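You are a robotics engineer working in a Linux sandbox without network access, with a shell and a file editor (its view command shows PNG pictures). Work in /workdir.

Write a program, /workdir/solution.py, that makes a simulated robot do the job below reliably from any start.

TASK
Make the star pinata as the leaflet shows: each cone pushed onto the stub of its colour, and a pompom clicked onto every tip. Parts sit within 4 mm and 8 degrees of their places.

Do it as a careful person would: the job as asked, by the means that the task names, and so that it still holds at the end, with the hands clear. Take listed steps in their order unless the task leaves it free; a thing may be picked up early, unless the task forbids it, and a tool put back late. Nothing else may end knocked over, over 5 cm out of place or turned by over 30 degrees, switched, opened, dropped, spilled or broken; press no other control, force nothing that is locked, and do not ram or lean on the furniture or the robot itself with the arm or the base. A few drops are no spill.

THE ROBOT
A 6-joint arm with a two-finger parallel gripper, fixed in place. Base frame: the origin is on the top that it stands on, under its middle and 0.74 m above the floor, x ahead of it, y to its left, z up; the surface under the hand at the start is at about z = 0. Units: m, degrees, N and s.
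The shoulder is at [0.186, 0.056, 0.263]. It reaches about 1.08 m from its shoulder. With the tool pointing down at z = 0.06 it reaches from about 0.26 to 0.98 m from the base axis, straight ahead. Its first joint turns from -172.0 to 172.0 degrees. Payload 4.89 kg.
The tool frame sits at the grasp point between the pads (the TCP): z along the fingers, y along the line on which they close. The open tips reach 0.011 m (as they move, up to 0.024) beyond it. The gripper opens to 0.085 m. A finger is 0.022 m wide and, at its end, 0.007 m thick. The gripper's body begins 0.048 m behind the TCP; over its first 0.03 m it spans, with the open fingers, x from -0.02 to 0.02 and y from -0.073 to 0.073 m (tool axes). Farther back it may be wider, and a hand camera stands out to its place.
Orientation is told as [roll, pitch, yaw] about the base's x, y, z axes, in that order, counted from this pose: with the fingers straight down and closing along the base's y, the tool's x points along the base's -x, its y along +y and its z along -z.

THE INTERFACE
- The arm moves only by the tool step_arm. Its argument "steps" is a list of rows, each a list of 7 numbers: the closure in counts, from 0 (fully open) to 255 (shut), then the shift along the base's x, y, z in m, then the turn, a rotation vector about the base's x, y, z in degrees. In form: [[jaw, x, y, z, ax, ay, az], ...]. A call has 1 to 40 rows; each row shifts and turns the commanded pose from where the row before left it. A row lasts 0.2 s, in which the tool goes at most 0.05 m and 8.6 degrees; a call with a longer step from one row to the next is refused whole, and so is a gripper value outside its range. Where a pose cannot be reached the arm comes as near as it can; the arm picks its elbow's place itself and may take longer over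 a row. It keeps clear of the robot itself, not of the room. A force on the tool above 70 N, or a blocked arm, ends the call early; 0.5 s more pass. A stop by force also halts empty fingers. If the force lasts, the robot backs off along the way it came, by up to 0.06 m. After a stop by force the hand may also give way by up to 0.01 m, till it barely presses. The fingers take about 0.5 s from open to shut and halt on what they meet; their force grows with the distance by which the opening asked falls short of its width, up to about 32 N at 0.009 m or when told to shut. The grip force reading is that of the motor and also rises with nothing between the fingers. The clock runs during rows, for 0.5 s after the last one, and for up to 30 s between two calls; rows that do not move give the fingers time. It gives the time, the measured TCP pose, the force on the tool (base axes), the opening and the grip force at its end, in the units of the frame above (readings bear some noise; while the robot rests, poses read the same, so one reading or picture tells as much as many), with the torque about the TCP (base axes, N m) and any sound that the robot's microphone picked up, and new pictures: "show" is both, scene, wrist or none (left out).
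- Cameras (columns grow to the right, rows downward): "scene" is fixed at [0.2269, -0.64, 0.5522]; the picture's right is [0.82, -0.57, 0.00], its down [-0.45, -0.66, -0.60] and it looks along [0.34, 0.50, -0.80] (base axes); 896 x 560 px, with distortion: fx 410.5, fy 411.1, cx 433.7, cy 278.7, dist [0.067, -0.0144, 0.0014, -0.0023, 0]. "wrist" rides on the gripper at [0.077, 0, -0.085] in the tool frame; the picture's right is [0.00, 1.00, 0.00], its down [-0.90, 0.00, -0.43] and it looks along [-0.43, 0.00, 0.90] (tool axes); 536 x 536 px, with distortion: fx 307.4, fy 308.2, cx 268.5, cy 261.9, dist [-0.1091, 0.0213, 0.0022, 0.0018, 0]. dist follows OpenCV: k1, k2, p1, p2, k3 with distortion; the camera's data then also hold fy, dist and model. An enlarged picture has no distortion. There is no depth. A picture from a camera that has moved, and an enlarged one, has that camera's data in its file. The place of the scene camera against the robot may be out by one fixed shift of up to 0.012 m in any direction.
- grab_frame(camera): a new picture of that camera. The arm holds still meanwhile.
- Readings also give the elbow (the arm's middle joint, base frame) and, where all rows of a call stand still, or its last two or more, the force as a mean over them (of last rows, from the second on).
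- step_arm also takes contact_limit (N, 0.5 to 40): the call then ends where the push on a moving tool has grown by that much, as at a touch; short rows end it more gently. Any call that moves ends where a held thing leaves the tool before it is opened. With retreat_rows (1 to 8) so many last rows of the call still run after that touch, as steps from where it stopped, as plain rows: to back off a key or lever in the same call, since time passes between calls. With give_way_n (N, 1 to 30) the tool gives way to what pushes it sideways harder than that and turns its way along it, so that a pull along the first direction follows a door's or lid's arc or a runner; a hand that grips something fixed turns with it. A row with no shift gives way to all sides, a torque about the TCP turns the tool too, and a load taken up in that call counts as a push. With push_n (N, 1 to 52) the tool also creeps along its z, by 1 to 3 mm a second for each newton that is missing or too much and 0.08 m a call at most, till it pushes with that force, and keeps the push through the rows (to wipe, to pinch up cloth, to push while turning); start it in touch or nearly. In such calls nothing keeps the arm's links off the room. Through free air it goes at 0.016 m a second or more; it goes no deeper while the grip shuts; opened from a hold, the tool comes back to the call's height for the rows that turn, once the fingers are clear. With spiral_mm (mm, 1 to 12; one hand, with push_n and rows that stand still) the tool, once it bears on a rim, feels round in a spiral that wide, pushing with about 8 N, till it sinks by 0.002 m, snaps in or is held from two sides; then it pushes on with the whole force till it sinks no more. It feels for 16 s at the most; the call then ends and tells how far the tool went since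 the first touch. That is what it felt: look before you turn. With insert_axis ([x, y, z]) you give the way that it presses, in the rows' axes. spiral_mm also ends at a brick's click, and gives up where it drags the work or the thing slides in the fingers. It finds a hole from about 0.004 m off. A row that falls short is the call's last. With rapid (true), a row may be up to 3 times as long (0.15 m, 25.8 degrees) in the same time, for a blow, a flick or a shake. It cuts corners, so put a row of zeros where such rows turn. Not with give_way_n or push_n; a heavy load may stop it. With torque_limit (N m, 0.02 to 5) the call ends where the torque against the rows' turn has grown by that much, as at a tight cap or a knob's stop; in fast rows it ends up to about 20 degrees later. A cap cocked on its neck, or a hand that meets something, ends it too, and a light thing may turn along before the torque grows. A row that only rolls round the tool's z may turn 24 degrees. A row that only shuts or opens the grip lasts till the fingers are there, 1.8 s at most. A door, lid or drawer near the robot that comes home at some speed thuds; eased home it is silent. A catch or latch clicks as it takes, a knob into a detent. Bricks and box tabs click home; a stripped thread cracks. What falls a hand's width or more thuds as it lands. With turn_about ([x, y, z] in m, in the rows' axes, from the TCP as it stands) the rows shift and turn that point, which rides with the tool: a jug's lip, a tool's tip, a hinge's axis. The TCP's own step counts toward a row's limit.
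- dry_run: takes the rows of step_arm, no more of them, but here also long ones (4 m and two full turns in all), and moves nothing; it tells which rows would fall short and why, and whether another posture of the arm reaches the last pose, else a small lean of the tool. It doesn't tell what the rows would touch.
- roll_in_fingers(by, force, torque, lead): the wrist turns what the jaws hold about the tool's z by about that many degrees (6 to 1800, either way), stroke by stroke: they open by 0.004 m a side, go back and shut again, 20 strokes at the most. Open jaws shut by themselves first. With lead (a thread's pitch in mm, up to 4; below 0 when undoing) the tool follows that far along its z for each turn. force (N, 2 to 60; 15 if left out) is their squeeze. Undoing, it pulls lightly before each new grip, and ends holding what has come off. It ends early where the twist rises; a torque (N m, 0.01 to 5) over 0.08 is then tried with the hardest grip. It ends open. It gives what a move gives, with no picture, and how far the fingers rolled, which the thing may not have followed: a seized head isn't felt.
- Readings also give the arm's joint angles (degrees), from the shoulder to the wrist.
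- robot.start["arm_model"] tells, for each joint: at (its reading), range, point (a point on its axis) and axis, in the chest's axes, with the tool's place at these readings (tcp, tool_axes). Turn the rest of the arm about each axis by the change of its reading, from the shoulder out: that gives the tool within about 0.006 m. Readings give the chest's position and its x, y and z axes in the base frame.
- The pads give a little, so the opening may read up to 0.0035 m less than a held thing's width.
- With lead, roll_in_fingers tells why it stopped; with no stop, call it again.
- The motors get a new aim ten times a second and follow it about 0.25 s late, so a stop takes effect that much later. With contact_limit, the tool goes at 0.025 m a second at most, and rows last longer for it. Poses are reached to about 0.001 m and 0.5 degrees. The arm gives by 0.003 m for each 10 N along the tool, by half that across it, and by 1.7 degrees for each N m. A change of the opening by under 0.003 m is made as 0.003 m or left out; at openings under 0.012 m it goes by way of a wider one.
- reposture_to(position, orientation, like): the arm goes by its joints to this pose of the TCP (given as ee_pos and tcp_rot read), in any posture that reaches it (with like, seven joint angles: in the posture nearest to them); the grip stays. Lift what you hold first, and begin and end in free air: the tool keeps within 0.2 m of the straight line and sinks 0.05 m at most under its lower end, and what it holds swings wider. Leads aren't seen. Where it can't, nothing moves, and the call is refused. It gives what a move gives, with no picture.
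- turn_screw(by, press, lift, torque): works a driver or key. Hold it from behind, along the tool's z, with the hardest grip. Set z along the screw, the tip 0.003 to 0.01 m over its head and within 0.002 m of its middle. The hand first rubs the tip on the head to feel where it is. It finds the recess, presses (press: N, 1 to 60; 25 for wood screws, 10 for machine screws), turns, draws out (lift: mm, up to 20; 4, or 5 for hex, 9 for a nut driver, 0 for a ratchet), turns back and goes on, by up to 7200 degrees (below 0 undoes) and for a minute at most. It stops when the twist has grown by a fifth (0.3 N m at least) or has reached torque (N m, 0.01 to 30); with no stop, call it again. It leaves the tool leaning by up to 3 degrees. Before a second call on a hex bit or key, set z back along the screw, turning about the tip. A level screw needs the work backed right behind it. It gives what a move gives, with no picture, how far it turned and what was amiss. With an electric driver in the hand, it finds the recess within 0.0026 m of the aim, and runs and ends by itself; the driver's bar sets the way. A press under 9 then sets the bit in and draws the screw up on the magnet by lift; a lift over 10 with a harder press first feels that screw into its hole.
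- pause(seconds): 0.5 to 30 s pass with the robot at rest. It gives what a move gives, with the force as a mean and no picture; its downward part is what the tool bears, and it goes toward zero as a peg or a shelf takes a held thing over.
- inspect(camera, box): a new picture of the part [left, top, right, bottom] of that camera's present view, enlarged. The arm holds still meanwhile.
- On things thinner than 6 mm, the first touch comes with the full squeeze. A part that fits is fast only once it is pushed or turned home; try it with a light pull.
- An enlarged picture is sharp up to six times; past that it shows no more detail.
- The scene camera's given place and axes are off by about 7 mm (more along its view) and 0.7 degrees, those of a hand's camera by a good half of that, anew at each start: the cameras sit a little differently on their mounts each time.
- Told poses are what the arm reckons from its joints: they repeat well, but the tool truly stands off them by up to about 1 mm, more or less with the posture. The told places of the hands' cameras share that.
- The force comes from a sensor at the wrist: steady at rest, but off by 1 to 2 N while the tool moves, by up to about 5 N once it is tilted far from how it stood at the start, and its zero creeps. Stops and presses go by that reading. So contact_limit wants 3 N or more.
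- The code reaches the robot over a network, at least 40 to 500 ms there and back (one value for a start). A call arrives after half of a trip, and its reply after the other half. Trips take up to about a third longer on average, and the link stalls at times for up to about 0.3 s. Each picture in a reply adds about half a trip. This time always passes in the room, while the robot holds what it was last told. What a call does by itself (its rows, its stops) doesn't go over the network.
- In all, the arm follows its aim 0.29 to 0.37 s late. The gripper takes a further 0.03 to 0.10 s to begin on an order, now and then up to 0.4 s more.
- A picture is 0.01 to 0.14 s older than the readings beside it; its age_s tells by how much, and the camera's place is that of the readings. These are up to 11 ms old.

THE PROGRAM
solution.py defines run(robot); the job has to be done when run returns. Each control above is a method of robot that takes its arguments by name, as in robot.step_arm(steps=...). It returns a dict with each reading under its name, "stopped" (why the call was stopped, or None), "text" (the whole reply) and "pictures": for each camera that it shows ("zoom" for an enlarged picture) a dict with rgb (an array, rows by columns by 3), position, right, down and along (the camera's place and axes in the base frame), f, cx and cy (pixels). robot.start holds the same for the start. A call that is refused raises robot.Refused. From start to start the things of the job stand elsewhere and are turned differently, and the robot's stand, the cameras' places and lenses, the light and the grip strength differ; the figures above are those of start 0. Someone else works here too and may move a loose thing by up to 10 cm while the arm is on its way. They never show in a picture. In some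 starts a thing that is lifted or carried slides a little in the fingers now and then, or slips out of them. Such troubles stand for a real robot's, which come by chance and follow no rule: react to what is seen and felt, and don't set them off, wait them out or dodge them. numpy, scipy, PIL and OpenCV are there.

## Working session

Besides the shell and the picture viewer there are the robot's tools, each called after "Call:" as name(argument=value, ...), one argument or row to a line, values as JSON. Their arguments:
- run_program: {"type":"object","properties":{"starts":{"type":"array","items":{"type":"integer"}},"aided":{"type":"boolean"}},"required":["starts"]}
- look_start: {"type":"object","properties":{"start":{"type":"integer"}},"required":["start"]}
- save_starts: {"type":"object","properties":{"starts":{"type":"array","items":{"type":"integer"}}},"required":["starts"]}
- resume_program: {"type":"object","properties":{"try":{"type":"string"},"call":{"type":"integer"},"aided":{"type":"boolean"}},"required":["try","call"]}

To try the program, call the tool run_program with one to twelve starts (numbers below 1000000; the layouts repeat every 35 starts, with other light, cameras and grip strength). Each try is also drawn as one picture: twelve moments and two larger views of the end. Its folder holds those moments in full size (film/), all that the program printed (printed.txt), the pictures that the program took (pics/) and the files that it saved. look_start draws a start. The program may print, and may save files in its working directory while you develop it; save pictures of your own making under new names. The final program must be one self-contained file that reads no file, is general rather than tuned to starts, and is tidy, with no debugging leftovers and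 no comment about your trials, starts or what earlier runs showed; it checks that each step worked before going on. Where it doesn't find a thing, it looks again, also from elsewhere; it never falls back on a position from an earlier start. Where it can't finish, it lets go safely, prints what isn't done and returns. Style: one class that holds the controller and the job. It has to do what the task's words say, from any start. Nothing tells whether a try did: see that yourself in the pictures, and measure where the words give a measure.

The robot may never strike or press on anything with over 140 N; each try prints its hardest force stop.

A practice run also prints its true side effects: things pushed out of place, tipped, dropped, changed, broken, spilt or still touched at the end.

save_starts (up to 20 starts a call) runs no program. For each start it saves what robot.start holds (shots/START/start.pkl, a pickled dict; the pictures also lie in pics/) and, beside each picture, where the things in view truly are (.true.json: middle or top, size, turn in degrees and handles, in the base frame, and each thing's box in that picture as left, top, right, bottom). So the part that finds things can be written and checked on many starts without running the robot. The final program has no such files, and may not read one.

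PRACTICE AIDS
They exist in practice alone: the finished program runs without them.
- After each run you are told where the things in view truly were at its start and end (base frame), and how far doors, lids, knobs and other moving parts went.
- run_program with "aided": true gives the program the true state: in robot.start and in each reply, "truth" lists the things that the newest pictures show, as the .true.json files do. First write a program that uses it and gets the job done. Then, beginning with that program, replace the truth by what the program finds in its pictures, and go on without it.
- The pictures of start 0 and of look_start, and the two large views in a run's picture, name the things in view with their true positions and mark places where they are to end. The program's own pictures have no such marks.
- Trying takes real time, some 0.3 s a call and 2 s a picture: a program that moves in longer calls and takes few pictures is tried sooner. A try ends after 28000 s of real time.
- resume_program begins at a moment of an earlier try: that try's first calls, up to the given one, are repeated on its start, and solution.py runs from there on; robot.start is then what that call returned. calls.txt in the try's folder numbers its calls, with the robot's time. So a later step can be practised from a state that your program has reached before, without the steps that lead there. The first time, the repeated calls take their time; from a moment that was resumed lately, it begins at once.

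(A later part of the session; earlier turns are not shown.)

View /workdir/tmp/a.png

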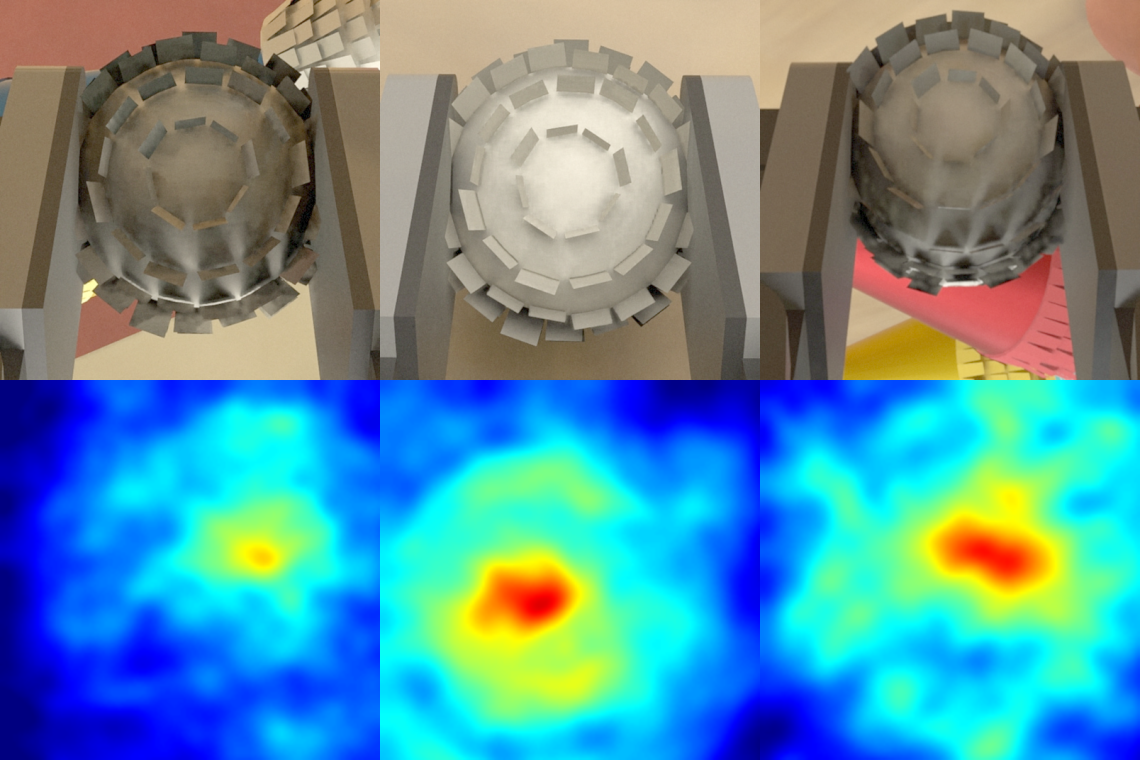

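```bash
cd /workdir && wc -l src/*.py && cat src/a_head.py
```

```text
  231 src/a_head.py
  494 src/b_vision.py
  243 src/c_motion.py
   73 src/d_plan.py
  167 src/e_look.py
  345 src/f_job.py
   48 src/x_exp.py
    4 src/y_exp.py
   98 src/z_debug.py
 1703 total
"""Builds the star pinata in the order of its leaflet."""
from collections import Counter
from functools import partial
from types import SimpleNamespace as Record

import cv2
import numpy as np
from scipy.spatial import cKDTree
from scipy.spatial.transform import Rotation

UP = np.array([0.0, 0.0, 1.0])
SLANT = np.array([0.48, 0.6, 0.64])  # a direction along which no part ever points

# The robot (m, degrees).
TOOL_DOWN = np.diag([-1.0, 1.0, -1.0])
SHOULDER = np.array([0.06, 0.0, 0.263])
UPPER_ARM, FOREARM, WRIST_SIDE, WRIST_LINK, HAND_LENGTH = 0.425, 0.392, 0.134, 0.1, 0.242
JOINT_MIN = np.array([-166.0, -60.0, 12.0, -62.0, 22.0, -171.0])
JOINT_MAX = np.array([166.0, 108.0, 160.0, 269.0, 158.0, 171.0])
FULL_OPENING = 0.0853
CAMERA_PLACE = np.array([0.077, 0.0, -0.085])
CAMERA_TILT = 25.5
PLATE_MIDDLE, PLATE_HALF = np.array([0.005, -0.045, 0.088]), np.array([0.155, 0.175, 0.013])
POLE = np.array([-0.09, -0.17])
CUT_SHORT = ("out of reach", "now the measured one")  # words of a reply whose rows did not all run

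# The kit (m, degrees). Distances on the ball count from its centre.
BALL_HEIGHT, BALL_RADIUS, STUB_RISE = 0.098, 0.056, 12.0
STUB_RADIUS, STUB_CHAMFER, SIDE_STUB_END, TOP_STUB_END = 0.016, 0.0025, 0.076, 0.085
COLLAR_RADIUS, COLLAR_TOP = 0.022, 0.056
STUB_BEARING = {"red": 0, "yellow": 60, "blue": 120, "orange": 180, "green": 240, "purple": 300}
STUBS = (*STUB_BEARING, "pink")
PART_COLOUR = {"rosette": "yellow", "pompom": "white"}  # a cone has the colour of its stub
CONE_SAG = 4.3
CONE_LENGTH, PIN_FOOT, POMPOM_LENGTH, ROSETTE_HEIGHT = 0.099, 0.088, 0.026, 0.009
LEAFLET_WIDTH, LEAFLET_HEIGHT, LEAFLET_LEAN, LEAFLET_DEPTH = 0.42, 0.297, 60.0, 0.18
RESTING = {"cone": (CONE_LENGTH, 0.0205, 12.7), "pompom": (POMPOM_LENGTH, 0.012, 0.0),
           "rosette": (ROSETTE_HEIGHT, 0.027, 0.0)}  # length, radius, dip of the axis when lying
FLAP_RINGS = np.array([(0.0248, 0.0041), (0.0229, 0.0084), (0.017, 0.0114), (0.028, 0.0047), (0.028, 0.0093),
                       (0.023, 0.013), (0.019, 0.0143)])  # height and radius of the edges of a pompom's flaps
BLOB_AREA = {"cone": 0.0018, "pompom": 0.0005, "rosette": 0.0015}

# The leaflet's steps. Within a step the order is free.
STEPS = [[("cone", "purple"), ("cone", "green"), ("cone", "red")],
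         [("cone", "orange"), ("cone", "blue"), ("cone", "yellow")],
         [("rosette", "pink")], [("cone", "pink")], [("pompom", "pink")],
         [("pompom", "green"), ("pompom", "purple"), ("pompom", "red")],
         [("pompom", "yellow"), ("pompom", "blue"), ("pompom", "orange")]]

# For each kind: the opening on the way in, the opening asked (the cones crack in a hard grip), the part's width,
# how far the finger tips pass its axis, and the angles between fingers and axis, the best first.
GRIPS = {"cone": Record(open=0.058, shut=0.0365, width=0.041, bite=0.0105, leans=(52, 59, 43, 34, 72, 84)),
         "pompom": Record(open=0.04, shut=0.019, width=0.0235, bite=0.006, leans=(42, 52, 60, 31, 18, 75, 90)),
         "rosette": Record(open=0.072, shut=0.044, width=0.0536, bite=0.004, leans=(0, 12, 24)),
         "ball": Record(open=0.05, shut=0.0, width=0.032, bite=0.016, leans=(0, 15, 30))}

# The ball slides before a side pompom clicks, so these are tapped home against its inertia with the back of the
# shut fingers. The arm lags: told to go out by the stroke and straight back, it turns round after the swing.
TAP_STROKE, TAP_SWING = 0.1, 0.072
FINGER_BACKS = [Record(base=np.array([0, -s * 0.007, 0.014]), axis=np.array([0.0, s, 0.0])) for s in (1, -1)]
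FINGER_TIPS = Record(base=np.array([0, 0, 0.024]), axis=-UP)
HELD_TRIES = 3  # after so many tries with one grip, the part is set down and taken anew
GONE_BELOW = {"cone": 0.3, "rosette": 0.15, "pompom": 0.2}  # share of a fitted part's outline that has its colour

# Ranges of hue, saturation and brightness once a picture is divided by the table's colour. The foil cones
# mirror the table, which in these terms pales them but keeps their hue.
TABLE_TINT = np.array([1.22, 1.0, 0.72])
COLOURS = {
    "purple": [((-122, -68), (0.24, 1), (0.1, 9))],
    "pink": [((-90, -62), (0.26, 0.54), (0.4, 9)), ((-62, -10), (0.26, 0.8), (0.35, 9))],
    "red": [((-30, 12), (0.3, 1), (0.1, 9))],
    "orange": [((17, 35), (0.34, 1), (0.2, 9))],
    "yellow": [((37, 85), (0.32, 1), (0.2, 9)), ((42, 180), (0.12, 0.45), (1.15, 9))],
    "green": [((90, 163), (0.3, 1), (0.12, 1.3))],
    "blue": [((206, 234), (0.42, 1), (0.12, 9))],
    "white": [((192, 232), (0.16, 0.5), (0.15, 9))],
    "paper": [((192, 232), (0.14, 0.45), (0.45, 9))],
    "table": [((-125, 235), (0, 0.17), (0.35, 1.6))],
}
MIDDLE_HUE = {"purple": (-125, -74), "pink": (-70, -12), "red": (-8, 9)}


def unit(v):
    v = np.asarray(v, float)
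    return v / np.maximum(np.linalg.norm(v, axis=-1, keepdims=True), 1e-12)


def turn(axis, degrees):
    """Rotation matrices about the base axis 'x', 'y' or 'z'."""
    a = np.radians(np.asarray(degrees, float))
    i = "xyz".index(axis)
    j, k = (i + 1) % 3, (i + 2) % 3
    m = np.zeros(a.shape + (3, 3))
    m[..., i, i] = 1.0
    m[..., j, j] = m[..., k, k] = np.cos(a)
    m[..., k, j] = np.sin(a)
    m[..., j, k] = -np.sin(a)
    return m


def direction(bearing, rise=0.0):
    b, r = np.broadcast_arrays(np.radians(bearing), np.radians(rise))
    return np.stack([np.cos(b) * np.cos(r), np.sin(b) * np.cos(r), np.sin(r)], -1)


def bearing_of(v):
    return float(np.degrees(np.arctan2(v[1], v[0])))


def angle_between(a, b):
    return float(np.degrees(np.arccos(np.clip(unit(a) @ unit(b), -1.0, 1.0))))


def frame_along(z, x=None):
    """Axes (as columns) with the given z, and with x as near to the given one as can be."""
    z = unit(z)
    x = np.eye(3)[np.argmin(np.abs(z))] if x is None else np.asarray(x, float)
    x = unit(x - z * (x @ z))
    return np.column_stack([x, np.cross(z, x), z])


def level_frame(z):
    """Axes with the given z and a level x."""
    x = np.cross(UP, z)
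    return frame_along(z, x if np.linalg.norm(x) > 0.1 else (0, 1, 0))


def across(v, axis):
    """The part of a vector that is square to an axis."""
    return v - (v @ axis) * axis


def turn_between(start, end):
    """The rotation vector, in degrees, that takes one set of axes to another."""
    return Rotation.from_matrix(end @ start.T).as_rotvec(degrees=True)


def arm_frames(q):
    """Side axis, elbow, wrist, wrist link, TCP and tool axes for joint angles (..., 6)."""
    q = np.asarray(q, float)
    side = direction(q[..., 0] + 90)
    elbow = SHOULDER + UPPER_ARM * direction(q[..., 0], 90 - q[..., 1])
    wrist = elbow + FOREARM * direction(q[..., 0], 90 - q[..., 1] - q[..., 2])
    pitch = q[..., 1] + q[..., 2] - q[..., 3]
    link = direction(q[..., 0], -pitch)
    axes = (turn("z", q[..., 0]) @ turn("y", pitch) @ turn("x", 90 - q[..., 4])
            @ turn("z", -q[..., 5]) @ TOOL_DOWN)
    tcp = wrist + WRIST_SIDE * side + WRIST_LINK * link + HAND_LENGTH * axes[..., 2]
    return side, elbow, wrist, link, tcp, axes


def joint_angles(tcp, axes):
    """Elbow-up joint angles (..., 6) for tool poses; NaN where the arm cannot take them."""
    w = tcp - HAND_LENGTH * axes[..., 2] - SHOULDER
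    with np.errstate(invalid="ignore"):
        out = np.sqrt(w[..., 0] ** 2 + w[..., 1] ** 2 - WRIST_SIDE ** 2)
        q1 = np.degrees(np.arctan2(w[..., 1], w[..., 0]) - np.arctan2(WRIST_SIDE, out))
        m = turn("z", -q1) @ axes @ TOOL_DOWN
        pitch = np.arctan2(m[..., 0, 2], m[..., 2, 2])
        q5 = 90 + np.degrees(np.arcsin(np.clip(m[..., 1, 2], -1, 1)))
        q6 = -np.degrees(np.arctan2(m[..., 1, 0], m[..., 1, 1]))
        f, z = out - WRIST_LINK * np.cos(pitch), w[..., 2] + WRIST_LINK * np.sin(pitch)
        q3 = np.arccos((f * f + z * z - UPPER_ARM ** 2 - FOREARM ** 2) / (2 * UPPER_ARM * FOREARM))
        q2 = np.arctan2(f, z) - np.arctan2(FOREARM * np.sin(q3), UPPER_ARM + FOREARM * np.cos(q3))
        q = np.stack([q1, *np.degrees([q2, q3, q2 + q3 - pitch]), q5, q6], -1)
        fine = ((q >= JOINT_MIN) & (q <= JOINT_MAX)).all(-1)
    return np.where(fine[..., None], q, np.nan)


def finger_reach(opening):
    """How far the finger tips stand beyond the TCP."""
    return np.sqrt(0.057 ** 2 - (opening / 2 - 0.006) ** 2) - 0.033


def hand_spheres(opening):
    """Spheres (x, y, z, radius) in the tool frame that cover the hand."""
    half, tip, k = opening / 2, finger_reach(opening), opening / FULL_OPENING
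    spheres = [(0, 0, -0.14, 0.044), (0, 0, -0.115, 0.043), (0, 0, -0.067, 0.022),
               (-0.05, 0, -0.122, 0.019), (-0.05, 0, -0.099, 0.019),
               (0.088, 0, -0.097, 0.025), (0.058, 0, -0.118, 0.014)]
    for s in (-1, 1):
        knee = np.array([0, s * (0.055 + 0.012 * k), -0.064 - 0.019 * k, 0.014])
        heel = np.array([0, s * (half + 0.024), tip - 0.044, 0.014])
        spheres += [(0, s * 0.024, -0.086, 0.025), knee, (2 * knee + heel) / 3, (knee + 2 * heel) / 3, heel]
        for x in (-1, 1):
            spheres += [(x * 0.01, s * (half + 0.008), tip - 0.046, 0.0105),
                        (x * 0.01, s * (half / 2 + 0.011), tip / 2 - 0.06, 0.011)]
            spheres += [(x * 0.005, s * (half + 0.006), tip - back, 0.0072) for back in (0.006, 0.017, 0.029)]
    return np.array(spheres, float)


def part_spheres(kind, base, axis):
    """Spheres (x, y, z, radius) that cover a loose part."""
    if kind == "rosette":
        ring = base + ROSETTE_HEIGHT / 2 * axis + 0.022 * direction(np.arange(0, 360, 30)) @ frame_along(axis).T
        return np.column_stack([ring, np.full(len(ring), 0.007)])
    chain = {"cone": [(0.016, 0.0225), (0.034, 0.018), (0.05, 0.0145), (0.064, 0.0115), (0.076, 0.009),
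                      (0.086, 0.0065), (0.095, 0.005)],
             "pompom": [(0.013, 0.0145)]}[kind]
    return np.array([[*(base + h * axis), r] for h, r in chain])


def holding(kind, lean):
    """How a part lies in the tool frame when the fingers lean by so much from its axis and stop short of its base."""
    grip, axis = GRIPS[kind], direction(0, lean - 90)
    height = 0.002 - grip.bite * axis[2] + 0.011 * axis[0]
    return Record(kind=kind, lean=lean, axis=axis, base=(finger_reach(grip.width) - grip.bite) * UP - height * axis)


def poses_for(held, base, axis):
    """Tool poses all round an axis that bring something in the tool frame to a place."""
    axes = level_frame(axis) @ turn("z", np.arange(0, 360, 10)) @ level_frame(held.axis).T
    return base - axes @ held.base, axes


def in_sight(points, radius, spheres):
    """Which balls round points of the tool frame the wrist camera sees past the spheres."""
    lines, middles = points - CAMERA_PLACE, spheres[:, :3] - CAMERA_PLACE
    lengths = np.linalg.norm(lines, axis=1, keepdims=True)
    ahead = np.clip(unit(lines) @ middles.T, 0, lengths)
    gaps = np.linalg.norm(middles - ahead[..., None] * unit(lines)[:, None], axis=-1) - spheres[:, 3]
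    free = (gaps > radius * ahead / lengths) | (ahead < 0.015)
    local = lines @ turn("y", -CAMERA_TILT)
    return free.all(1) & (np.abs(local[:, :2]).max(1) + radius < 0.8 * local[:, 2])


def box_distance(points, half):
    d = np.abs(points) - half
    return np.linalg.norm(np.maximum(d, 0), axis=-1) + np.minimum(d.max(-1), 0)
```

```bash
cd /workdir && cat src/b_vision.py
```

```text
def lathe(profile):
    """A solid of revolution about z, as rings of points. The solid fills the room between successive rings."""
    heights, radii = np.array(profile, float).T
    along = np.concatenate([[0.0], np.cumsum(np.hypot(np.diff(heights), np.diff(radii)))])
    stations = np.union1d(along, np.arange(0, along[-1], 0.012))
    return np.array([np.interp(s, along, radii) * direction(np.arange(0, 360, 7.5)) + np.interp(s, along, heights) * UP
                     for s in stations])


def leaflet_shape():
    """The board and its stand, from the middle of the board's lower edge."""
    top = LEAFLET_HEIGHT * direction(90, LEAFLET_LEAN)
    board = [[(x, 0, 0) + t * top for t in np.linspace(0, 1, 12)] for x in np.linspace(-1, 1, 12) * LEAFLET_WIDTH / 2]
    stand = [[(x, 0.01, 0), (x, LEAFLET_DEPTH, 0), 0.85 * top + (x, 0, 0)] for x in (-0.17, 0.17)]
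    return np.array(board), np.array(stand)


SHAPES = {
    "cone": lathe([(0.0, 0.0211), (0.014, 0.0212), (0.022, 0.0203), (0.0226, 0.0194), (PIN_FOOT, 0.0046),
                   (PIN_FOOT + 1e-4, 0.0033), (0.098, 0.0033), (CONE_LENGTH, 0.0025)]),
    "pompom": lathe([(0.0, 0.012), (0.01, 0.0133), (0.019, 0.014), (0.023, 0.0128), (0.0275, 0.009), (0.028, 0.004)]),
    "rosette": np.array([[r * direction(b) + h * UP for r, h in ((0.0166, 0), (0.0265, 0), (0.0265, ROSETTE_HEIGHT),
                                                                 (0.0166, ROSETTE_HEIGHT))]
                         for b in np.linspace(0, 360, 49)]),
    "sphere": lathe([(-BALL_RADIUS * np.cos(a), BALL_RADIUS * np.sin(a)) for a in np.linspace(0.3, 2.8, 8)]),
    "foot": lathe([(-BALL_HEIGHT, 0.053), (0.006 - BALL_HEIGHT, 0.053), (-0.05, 0.028)]),
    **{name: lathe([(COLLAR_TOP - 0.0015, COLLAR_RADIUS), (COLLAR_TOP, COLLAR_RADIUS), (COLLAR_TOP + 1e-4, STUB_RADIUS),
                    (end - STUB_CHAMFER, STUB_RADIUS), (end, STUB_RADIUS - STUB_CHAMFER)])
       for name, end in (("side stub", SIDE_STUB_END), ("top stub", TOP_STUB_END))},
    **dict(zip(("board", "stand"), leaflet_shape())),
    "plate": PLATE_HALF * np.array([[(-1, -1, z), (1, -1, z), (1, 1, z), (-1, 1, z)] for z in (-1, 1)]),
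}


def piece(shape, colour, origin, axes):
    """A placed solid. Without a colour it only hides what lies behind it."""
    return Record(rings=SHAPES[shape], colour=colour, origin=np.asarray(origin, float), axes=axes)


def project(view, points):
    """Pixels of points; those behind the camera fall far outside the picture."""
    local = (points - view.eye) @ view.axes
    return view.centre + view.f * local[..., :2] / np.maximum(local[..., 2:], 1e-3)


def rays(view, pixels):
    flat = (np.asarray(pixels, float) - view.centre) / view.f
    return np.concatenate([flat, np.ones(flat.shape[:-1] + (1,))], -1) @ view.axes.T


def sample(image, pixels, outside=0):
    """The values of an image at pixels."""
    x, y = np.moveaxis(np.rint(np.clip(pixels, -1, 1e4)).astype(int), -1, 0)
    inside = (x >= 0) & (y >= 0) & (x < image.shape[1]) & (y < image.shape[0])
    return np.where(inside, image[y * inside, x * inside], outside)


def silhouette(view, solid):
    mask = np.zeros(view.rgb.shape[:2], np.uint8)
    points = solid.origin + solid.rings @ solid.axes.T
    ahead = (((points - view.eye) @ view.axes[:, 2]) > 0.005).all(1)
    rings = np.rint(16 * np.clip(project(view, points), -2e4, 2e4)).astype(np.int32)
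    for k in np.flatnonzero(ahead[1:] & ahead[:-1]):
        cv2.fillConvexPoly(mask, cv2.convexHull(np.vstack(rings[k:k + 2])), 1, shift=4)
    return mask


def table_colour(rgb, blind, former):
    """The colour of the table in a picture, or the former one if the picture shows little of it."""
    pixels = rgb[::4, ::4][~blind[::4, ::4]].astype(float)
    ratio = pixels / former
    alike = (ratio.min(1) > 0.82 * ratio.max(1)) & (pixels[:, 1] > 35)
    return np.median(pixels[alike], 0) if alike.mean() > 0.2 else former


def colour_masks(smooth, table):
    """Which pixels may show each colour, and their hues."""
    hue, saturation, value = cv2.split(cv2.cvtColor(smooth / table.astype(np.float32), cv2.COLOR_RGB2HSV))
    hue = (hue + 125) % 360 - 125
    masks = {colour: np.any([(hue >= h0) & (hue <= h1) & (saturation >= s0) & (saturation <= s1)
                             & (value >= v0) & (value <= v1) for (h0, h1), (s0, s1), (v0, v1) in ranges], 0)
             for colour, ranges in COLOURS.items()}
    return masks, hue


def hidden_by_hand(view, opening, margin):
    """Which pixels the fingers or the palm may cover."""
    size, tip = view.rgb.shape[0], finger_reach(opening)
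    grid = (np.mgrid[0:size:4, 0:size:4].T + 1.5).astype(float)
    eye, lines = view.tool[1].T @ (view.eye - view.tool[0]), unit(rays(view, grid)) @ view.tool[1]
    spheres = hand_spheres(opening)
    spheres = spheres[(spheres[:, 2] < tip - 0.04) & (spheres[:, 2] > -0.09)]
    middles = spheres[:, :3] - eye
    hidden = ((middles ** 2).sum(1) - np.maximum(lines @ middles.T, 0) ** 2 < (spheres[:, 3] + margin) ** 2).any(-1)
    half = np.array([0.011, 0.0055, 0.019]) + margin
    for side in (-1, 1):
        middle = np.array([0, side * (opening / 2 + 0.0055), tip - 0.019]) - eye
        walls = np.array([middle - half, middle + half])[:, None, None] / (lines + 1e-9)
        hidden |= walls.min(0).max(-1) < walls.max(0).min(-1)
    return cv2.resize(hidden.astype(np.uint8), (size, size), interpolation=cv2.INTER_NEAREST) > 0


def grow(mask, pixels):
    size = 2 * int(max(1, round(pixels))) + 1
    return cv2.dilate(mask.astype(np.uint8), np.ones((size, size), np.uint8)) > 0


def distance_to(view, solid):
    return np.linalg.norm(solid.origin + solid.axes @ solid.rings.mean((0, 1)) - view.eye)


def match_outlines(view, pieces, reach):
    """Seeks the outline of each coloured piece in the picture, at most reach (m) from where it should be.

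    Yields the piece's index, points on it, their outward normals in the picture, how many pixels farther out
    the picture shows them (NaN if it does not) and the size of a pixel."""
    masks = [silhouette(view, solid) for solid in pieces]
    covered = view.blind.copy()
    for index in np.argsort([distance_to(view, solid) for solid in pieces]):
        solid, mask = pieces[index], masks[index]
        if solid.colour and mask.any():
            pixel = distance_to(view, solid) / view.f
            border = np.vstack(cv2.findContours(mask, cv2.RETR_LIST, cv2.CHAIN_APPROX_NONE)[0])[:, 0]
            border = border[::max(1, len(border) // 200)]
            soft = cv2.GaussianBlur(mask.astype(np.float32), (0, 0), 2.0)
            normals = -unit(np.stack([sample(soft, border + step) - sample(soft, border - step)
                                      for step in np.eye(2)], -1))
            alike = sum((other for k, other in enumerate(masks) if k != index and pieces[k].colour == solid.colour),
                        covered.astype(np.uint8))
            depth = max(2.0, 0.0015 / pixel)
            seen = np.all([sample(alike, border + t * normals, 1) == 0 for t in (-depth, 0, depth)], 0)
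            border, normals = border[seen], normals[seen]
            if len(border) > 3:
                span = max(reach / pixel, 1.5)
                step = max(0.5, span / 24)
                window, edge = int(max(2.0, 0.003 / pixel, span / 2) / step), int(max(1.0, 1.25 / step))
                t = np.arange(-int(span / step) - window, int(span / step) + window + 1) * step
                line = (border[:, None] + t[:, None] * normals[:, None]).astype(np.float32)
                total = np.cumsum(sample(view.masks[solid.colour], line), 1)
                tone = cv2.remap(view.tone, line, None, cv2.INTER_LINEAR, borderMode=cv2.BORDER_REPLICATE)
                k = np.arange(window, len(t) - window)
                gate = (2 * total[:, k] - total[:, k - window] - total[:, k + window]) / window
                contrast = np.linalg.norm(tone[:, k + edge] - tone[:, k - edge], axis=-1)
                best = np.argmax(gate * contrast * (1 - 0.3 * np.abs(t[k]) / span), 1)
                found = (gate[np.arange(len(best)), best] > 0.3) & (best > 0) & (best < len(k) - 1)
                local = solid.rings.reshape(-1, 3)
                nearest = cKDTree(project(view, solid.origin + local @ solid.axes.T)).query(border)[1]
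                yield index, local[nearest], normals, np.where(found, t[k][best], np.nan), pixel
        covered |= mask > 0


def fit_outlines(scenes, start, spread, reaches):
    """Moves a model until its outlines lie on those in the pictures.

    scenes(x) lists (view, pieces) for the parameters x, which may stray from start by about spread.
    Returns the parameters and the share of the outlines that agree with the pictures."""
    start, spread = np.array(start, float), np.array(spread, float)
    x, share = start.copy(), 0.0
    for reach in reaches:
        matches = [(k, *match) for k, (view, pieces) in enumerate(scenes(x))
                   for match in match_outlines(view, pieces, reach)]
        if sum(len(match[2]) for match in matches) < 12:
            return x, 0.0

        def outward(state):
            placed, parts = scenes(state), []
            for k, index, local, normals, _, pixel in matches:
                view, solid = placed[k][0], placed[k][1][index]
                parts.append((project(view, solid.origin + local @ solid.axes.T) * normals).sum(1) * pixel)
            return np.concatenate(parts)

        gaps = np.concatenate([match[4] * match[5] for match in matches])
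        pixels = np.concatenate([np.full(len(match[4]), match[5]) for match in matches])
        found, gaps = ~np.isnan(gaps), np.nan_to_num(gaps)
        now = outward(x)
        slope = np.column_stack([(outward(x + 0.01 * s) - now) / 0.01 for s in np.diag(spread)])
        noise, step = np.maximum(np.maximum(pixels, 0.0003), reach / 4), np.zeros(len(x))
        for _ in range(8):
            weight = found / (noise ** 2 + (gaps - slope @ step) ** 2) / 8
            step = np.linalg.solve((slope.T * weight) @ slope + np.eye(len(x)),
                                   (slope.T * weight) @ gaps - (x - start) / spread)
        x = x + step * spread
        share = np.mean(found & (np.abs(gaps - slope @ step) < np.maximum(0.0009, 1.3 * pixels)))
    return x, float(share)


def likeness(view, solid, hidden):
    """How well a piece explains the picture: its colour within the outline less that just outside it,
    the share of the table just outside it, and the share of the piece that is in sight."""
    mask = silhouette(view, solid)
    band = int(max(3, 0.005 * view.f / distance_to(view, solid)))
    x, y, w, h = cv2.boundingRect(mask)
    if min(x, y) < 1 or x + w >= mask.shape[1] or y + h >= mask.shape[0] or not w:
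        return 0.0, 0.0, 0.0
    window = np.s_[max(0, y - band):y + h + band, max(0, x - band):x + w + band]
    body, shown = mask[window] > 0, ~hidden[window]
    inside, around = body & shown, grow(body, band) & ~body & shown
    if not inside.any() or not around.any():
        return 0.0, 0.0, 0.0
    colour = view.masks[solid.colour][window]
    return (colour[inside].sum() / (inside.sum() + colour[around].sum()), view.masks["table"][window][around].mean(),
            inside.sum() / body.sum())


def part_piece(part, colour=True):
    return piece(part.kind, colour and part.colour, part.base, frame_along(part.axis, SLANT))


def resting(kind, colour, spot, posture, bearing=0.0):
    """A part on the table with its middle above a spot. posture is 'upright', 'lying' or 'upturned'."""
    length, radius, dip = RESTING[kind]
    axis = {"upright": UP, "upturned": -UP, "lying": direction(bearing, -dip)}[posture]
    height = {"upright": 0.0, "upturned": length, "lying": radius * np.cos(np.radians(dip))}[posture]
    base = np.array([spot[0], spot[1], height]) - 0.35 * length * axis * (1, 1, 0)
    return Record(kind=kind, colour=colour, base=base, axis=axis, spot=np.array(spot[:2]), posture=posture,
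                  bearing=bearing)


def refit(views, part, others, reaches):
    """A part on the table, moved to where the pictures show it, and how well it agrees with them."""
    def moved(x):
        return resting(part.kind, part.colour, x[:2], part.posture, x[2])

    x, share = fit_outlines(lambda x: [(view, [part_piece(moved(x))] + others) for view in views],
                            [*part.spot, part.bearing], [0.02, 0.02, 30.0], reaches)
    return moved(x), share


def explain_blob(view, kind, colour, middle, hidden, postures):
    """The pose on the table in which a part best explains a blob round a pixel, and its likeness."""
    tried = []
    for posture in postures:
        for bearing in np.arange(0, 360, 20) if posture == "lying" else [0.0]:
            aim, part = middle, None
            for _ in range(2):
                ray = rays(view, aim)
                part = resting(kind, colour, view.eye - ray * (view.eye[2] - 0.015) / min(ray[2], -0.1), posture, bearing)
                moments = cv2.moments(silhouette(view, part_piece(part)), True)
                if moments["m00"]:
                    aim = aim + middle - np.array([moments["m10"], moments["m01"]]) / moments["m00"]
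            tried.append((likeness(view, part_piece(part), hidden)[0], part))
    return max(tried, key=lambda entry: entry[0])


def find_parts(view, kinds, others):
    """The parts of the given (kind, colour) that stand or lie on the table in a picture."""
    hidden = view.blind.copy()
    for solid in others:
        hidden |= grow(silhouette(view, solid), 2)
    found = []
    for kind, colour in kinds:
        mask = (view.masks[colour] & ~hidden).astype(np.uint8)
        mask = cv2.morphologyEx(mask, cv2.MORPH_CLOSE, np.ones((3, 3), np.uint8))
        count, labels, stats, middles = cv2.connectedComponentsWithStats(mask)
        for label in range(1, count):
            ray = rays(view, middles[label])
            depth = view.eye[2] / max(-ray[2], 1e-3)
            area = stats[label, cv2.CC_STAT_AREA] * (depth / view.f) ** 2 / np.linalg.norm(ray)
            spot = view.eye + depth * ray
            if not 0.3 < area / BLOB_AREA[kind] < 2.6 or depth > 1.0 or np.linalg.norm(spot - SHOULDER) > 1.25:
                continue
            x, y, w, h = stats[label, :4]
            if min(x, y) < 2 or max(x + w, y + h) > len(mask) - 2:
                continue
            low, high = MIDDLE_HUE.get(colour, (-125, 235))
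            if not low < np.median(view.hue[labels == label]) < high:
                continue
            best = None
            for posture in ("upright", "lying") if kind == "cone" else ("upright",):
                score, part = explain_blob(view, kind, colour, middles[label], hidden, [posture])
                if score > 0.3 and (best is None or best.score < 0.75):
                    part, share = refit([view], part, others, (0.01, 0.005, 0.003))
                    score, table, shown = likeness(view, part_piece(part), hidden)
                    part.score = (score + share) / 2 - 0.05 * (posture != "upright")
                    if table > 0.3 and shown > 0.55 and part.score > (best.score if best else 0.6):
                        best = part
                if best and best.score >= 0.75:
                    break
            found += [best] if best else []
    return found


def gone(view, part, hidden):
    """Whether a picture shows the place of a part without the part."""
    score, _, shown = likeness(view, part_piece(part), hidden)
    return shown > 0.7 and score < 0.15 and np.linalg.norm(part.base - view.eye) < 0.8


def star_part(ball, kind, colour, sagging=True):
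    """Where a part sits on the ball. The side cones sag a little on their stubs."""
    if colour == "pink":
        axis = UP
        base = (COLLAR_TOP + (kind != "rosette") * ROSETTE_HEIGHT) * UP
    else:
        axis = direction(ball.bearing + STUB_BEARING[colour], STUB_RISE - sagging * CONE_SAG)
        base = (COLLAR_TOP + sagging * 0.0015) * direction(ball.bearing + STUB_BEARING[colour], STUB_RISE)
    return Record(kind=kind, colour=PART_COLOUR.get(kind, colour), stub=colour,
                  base=ball.centre + base + (kind == "pompom") * PIN_FOOT * axis, axis=axis)


def stub_piece(ball, colour):
    axis = star_part(ball, "cone", colour, sagging=False).axis
    return piece("top stub" if colour == "pink" else "side stub", colour, ball.centre, frame_along(axis, SLANT))


def ball_pieces(ball, fitted):
    """The ball with the parts that are on it."""
    return ([piece(shape, None, ball.centre, np.eye(3)) for shape in ("sphere", "foot")]
            + [stub_piece(ball, colour) for colour in STUBS if ("cone", colour) not in fitted]
            + [part_piece(star_part(ball, *entry)) for entry in sorted(fitted)])


def plain(pieces):
    """The same pieces as things that only hide others."""
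    return [Record(rings=solid.rings, colour=None, origin=solid.origin, axes=solid.axes) for solid in pieces]


def ball_at(x):
    return Record(centre=np.array([x[0], x[1], BALL_HEIGHT]), bearing=x[2])


def refit_ball(views, ball, fitted, others, reaches):
    x, share = fit_outlines(lambda x: [(view, ball_pieces(ball_at(x), fitted) + others) for view in views],
                            [*ball.centre[:2], ball.bearing], [0.02, 0.02, 15.0], reaches)
    return ball_at(x), share


def find_ball(view, fitted, others):
    """The ball, if a picture shows at least four of its stubs or of the cones on them."""
    spots = np.mgrid[-0.5:0.5:0.01, -0.5:0.5:0.01].reshape(2, -1).T
    sight = view.axes[:, 2] / max(-view.axes[2, 2], 0.5)
    spots += (view.eye + (view.eye[2] - BALL_HEIGHT) * sight)[:2]
    centres = np.column_stack([spots, np.full(len(spots), BALL_HEIGHT)])
    blur = 0.006 * view.f / max(view.eye[2] - BALL_HEIGHT, 0.15)
    soft = {colour: cv2.GaussianBlur((view.masks[colour] & ~view.blind).astype(np.float32), (0, 0), blur)
            for colour in STUBS}
    bearings = np.arange(0, 360, 10)
    around = project(view, centres + 0.069 * direction(bearings, STUB_RISE)[:, None])
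    score = sample(soft["pink"], project(view, centres + 0.077 * UP)) + sum(
        np.roll(sample(soft[colour], around), -offset // 10, 0) for colour, offset in STUB_BEARING.items())
    k, spot = np.unravel_index(np.argmax(score), score.shape)
    if score[k, spot] < 2.8:
        return None
    ball, share = refit_ball([view], ball_at([*spots[spot], bearings[k]]), fitted, others, (0.012, 0.006, 0.003, 0.003))
    ball.share, ball.score = share, score[k, spot]
    return ball if share > 0.4 else None


def leaflet_pieces(leaflet):
    axes = turn("z", leaflet.bearing)
    return [piece("board", "board", leaflet.foot, axes), piece("stand", None, leaflet.foot, axes)]


def find_leaflet(views, ball, others):
    """The leaflet: the place, facing the ball, where most pictures show paper on its board and none beside it."""
    cell, shares = 0.02, (0.1, 0.35, 0.6, 0.85, 1.15)
    grid = np.stack(np.meshgrid(*[np.arange(-1.3, 1.3, cell)] * 2, [0.0]), -1)[:, :, 0]
    slope = LEAFLET_HEIGHT * direction(90, LEAFLET_LEAN)
    votes = np.zeros((len(shares), len(views), *grid.shape[:2]), np.float32)
    for k, view in enumerate(views):
        hidden = view.blind | np.any([silhouette(view, solid) for solid in others], 0)
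        paper = cv2.morphologyEx((view.masks["paper"] & ~hidden).astype(np.uint8), cv2.MORPH_CLOSE, np.ones((13, 13)))
        view.masks["board"] = cv2.morphologyEx(paper, cv2.MORPH_OPEN, np.ones((5, 5))) > 0
        vote = np.where(hidden, 0, 2.0 * view.masks["board"] - 1)
        votes[:, k] = [sample(vote, project(view, grid + share * slope[2] * UP)) for share in shares]
    evidence = votes.sum(1) / np.sqrt(np.maximum(np.abs(votes).sum(1), 1))
    best = (0.0, None)
    for bearing in np.arange(0, 360, 6):
        total = 0
        for level, share in zip(evidence, shares):
            kernel = np.zeros((41, 41), np.float32)
            for across in np.linspace(-0.26, 0.26, 14):
                x, y, _ = np.rint(turn("z", bearing) @ (share * slope + (across, 0, 0)) / cell).astype(int)
                kernel[20 + y, 20 + x] += 1.0 if share < 1 and abs(across) < LEAFLET_WIDTH / 2 else -0.5
            total = total + cv2.filter2D(level, -1, kernel, borderType=cv2.BORDER_CONSTANT)
        total *= (grid - ball.centre) @ direction(bearing + 90) > 0.04
        if total.max() > best[0]:
            best = (total.max(), [*grid.reshape(-1, 3)[total.argmax(), :2], bearing])
    if best[0] < 30:
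        return None

    def placed(x):
        return Record(foot=np.array([x[0], x[1], 0.0]), bearing=x[2])

    x, share = fit_outlines(lambda x: [(view, leaflet_pieces(placed(x))[:1] + others) for view in views],
                            best[1], [0.05, 0.05, 15.0], (0.04, 0.02, 0.012, 0.012))
    found = placed(x)
    found.share, found.score = share, best[0]
    return found


def remounted(view, mount):
    """A view from a camera that sits off its told place by mount: a shift and a turn in the tool frame."""
    tool = view.tool[1]
    twist = Rotation.from_rotvec(tool @ mount[3:], degrees=True).as_matrix()
    return Record(**{**vars(view), "eye": view.told[0] + tool @ mount[:3], "axes": twist @ view.told[1]})


def fit_mount(views, ball, others):
    """The camera's mount and the ball's place that make pictures of the ball from several sides agree."""
    def scenes(x):
        pieces = ball_pieces(ball_at(x), set()) + others
        return [(remounted(view, x[3:]), pieces) for view in views]

    x, share = fit_outlines(scenes, [*ball.centre[:2], ball.bearing] + 6 * [0.0],
                            [0.02, 0.02, 10.0] + 3 * [0.004] + 3 * [0.5], (0.012, 0.006, 0.003, 0.002, 0.0015))
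    return x[3:], ball_at(x), share


def displaced(solid, pivot, x):
    """A piece shifted by x[:3] and turned about a pivot by x[3:]."""
    twist = Rotation.from_rotvec(x[3:], degrees=True).as_matrix()
    return Record(rings=solid.rings, colour=solid.colour, origin=pivot + x[:3] + twist @ (solid.origin - pivot),
                  axes=twist @ solid.axes)


def fit_piece(views, solid, pivot, others, spread, reaches):
    """A piece moved to where the pictures show it, and how well it agrees with them.

    spread tells how far it may be off: across its axis, along it (m) and in tilt (degrees)."""
    def placed(x):
        return displaced(solid, pivot, np.concatenate([solid.axes @ x[:3], solid.axes[:, :2] @ x[3:]]))

    x, share = fit_outlines(lambda x: [(view, [placed(x)] + others) for view in views], np.zeros(5),
                            np.repeat(spread, (2, 1, 2)), reaches)
    return placed(x), share


def centre_pompom(view, solid, reach):
    """A pompom shifted across its axis to where a close picture shows its rings of flaps, and how clear they are.

    It mirrors its surroundings, so this goes by the direction of edges alone."""
    axis = solid.axes[:, 2]
    middle = solid.origin + 0.02 * axis
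    pixel = (middle - view.eye) @ view.axes[:, 2] / view.f
    grey = np.log(cv2.GaussianBlur(view.rgb.astype(np.float32).mean(-1), (0, 0), 1.5) + 12)
    slope = (cv2.Sobel(grey, -1, 1, 0) + 1j * cv2.Sobel(grey, -1, 0, 1)) / 8
    edges = np.where(view.blind, 0, slope ** 2 / (np.abs(slope) ** 2 + 0.012 ** 2))
    heights, radii = FLAP_RINGS.T[..., None, None]
    spokes = radii * direction(np.arange(0, 360, 3)) @ solid.axes.T
    points = solid.origin + heights * axis + spokes
    facing = (unit(spokes + (heights - 0.014) * axis) * unit(view.eye - points)).sum(-1) > -0.25
    places = project(view, points)
    tangents = unit(np.roll(places, 1, 1) - np.roll(places, -1, 1)) @ (1, 1j)
    rings = np.zeros(grey.shape, complex)
    np.add.at(rings, tuple(np.clip(np.rint(places[facing]).astype(int), 0, len(grey) - 1).T[::-1]), -tangents[facing] ** 2)
    match = np.fft.ifft2(np.fft.fft2(edges) * np.fft.fft2(rings).conj()).real / facing.sum()
    span = int(reach / pixel)
    match = cv2.GaussianBlur(np.roll(match, (span, span), (0, 1)), (0, 0), 0.00025 / pixel)[:2 * span + 1, :2 * span + 1]
    ray = rays(view, project(view, middle) + np.array(np.unravel_index(match.argmax(), match.shape))[::-1] - span)
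    shift = view.eye + ray * ((middle - view.eye) @ axis) / (ray @ axis) - middle
    return displaced(solid, middle, np.append(shift, np.zeros(3))), match.max()


def kit_spheres(ball, fitted, loose, skip=None):
    """Spheres (x, y, z, radius) that cover the kit, but for what stands on the stub to skip."""
    found = [[(0.0, 0.0, -1.0, 0.0)]] + [part_spheres(part.kind, part.base, part.axis) for part in loose]
    if ball is not None:
        foot = ball.centre + 0.04 * direction(np.arange(0, 360, 30)) - (BALL_HEIGHT - 0.006) * UP
        found += [[(*ball.centre, 0.058), (*(ball.centre - 0.07 * UP), 0.036)], np.column_stack([foot, [0.016] * 12])]
        for stub in STUBS:
            if stub != skip and ("cone", stub) not in fitted:
                end, axis = stub_end(ball, stub)
                found.append([(*(end - 0.011 * axis), 0.019)])
        for part in (star_part(ball, kind, stub) for kind, stub in fitted if stub != skip):
            found.append(part_spheres(part.kind, part.base, part.axis))
    return np.vstack(found)


def stub_end(ball, stub):
    axis = star_part(ball, "cone", stub, sagging=False).axis
    return ball.centre + (TOP_STUB_END if stub == "pink" else SIDE_STUB_END) * axis, axis


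def seat_of(ball, kind, stub):
    """What a part goes onto: its piece, its end and axis, how deep the part slides on and how wide it is."""
    if kind == "pompom":
        cone = star_part(ball, "cone", stub)
        return Record(piece=part_piece(cone), length=CONE_LENGTH, end=cone.base + CONE_LENGTH * cone.axis,
                      axis=cone.axis, depth=CONE_LENGTH - PIN_FOOT, radius=0.007)
    end, axis = stub_end(ball, stub)
    return Record(piece=stub_piece(ball, stub), length=(end - ball.centre) @ axis, end=end, axis=axis,
                  depth=(end - star_part(ball, kind, stub, sagging=False).base) @ axis, radius=STUB_RADIUS)


def leaflet_distance(leaflet, points):
    """Distance to the wedge that holds the leaflet and its stand. Until it is found it may stand anywhere."""
    if leaflet is None:
        return np.maximum(points[..., 2] - 0.26, 0.36 - np.linalg.norm(points[..., :2] - SHOULDER[:2], axis=-1))
    x, y, z = np.moveaxis((points - leaflet.foot) @ turn("z", leaflet.bearing), -1, 0)
    _, c, s = direction(90, LEAFLET_LEAN)
    faces = np.array([np.abs(x) - LEAFLET_WIDTH / 2, z * c - y * s,
                      np.maximum(y * c + z * s - LEAFLET_HEIGHT, y - LEAFLET_DEPTH)])
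    return np.linalg.norm(np.maximum(faces, 0), axis=0) + np.minimum(faces.max(0), 0) - 0.008
```

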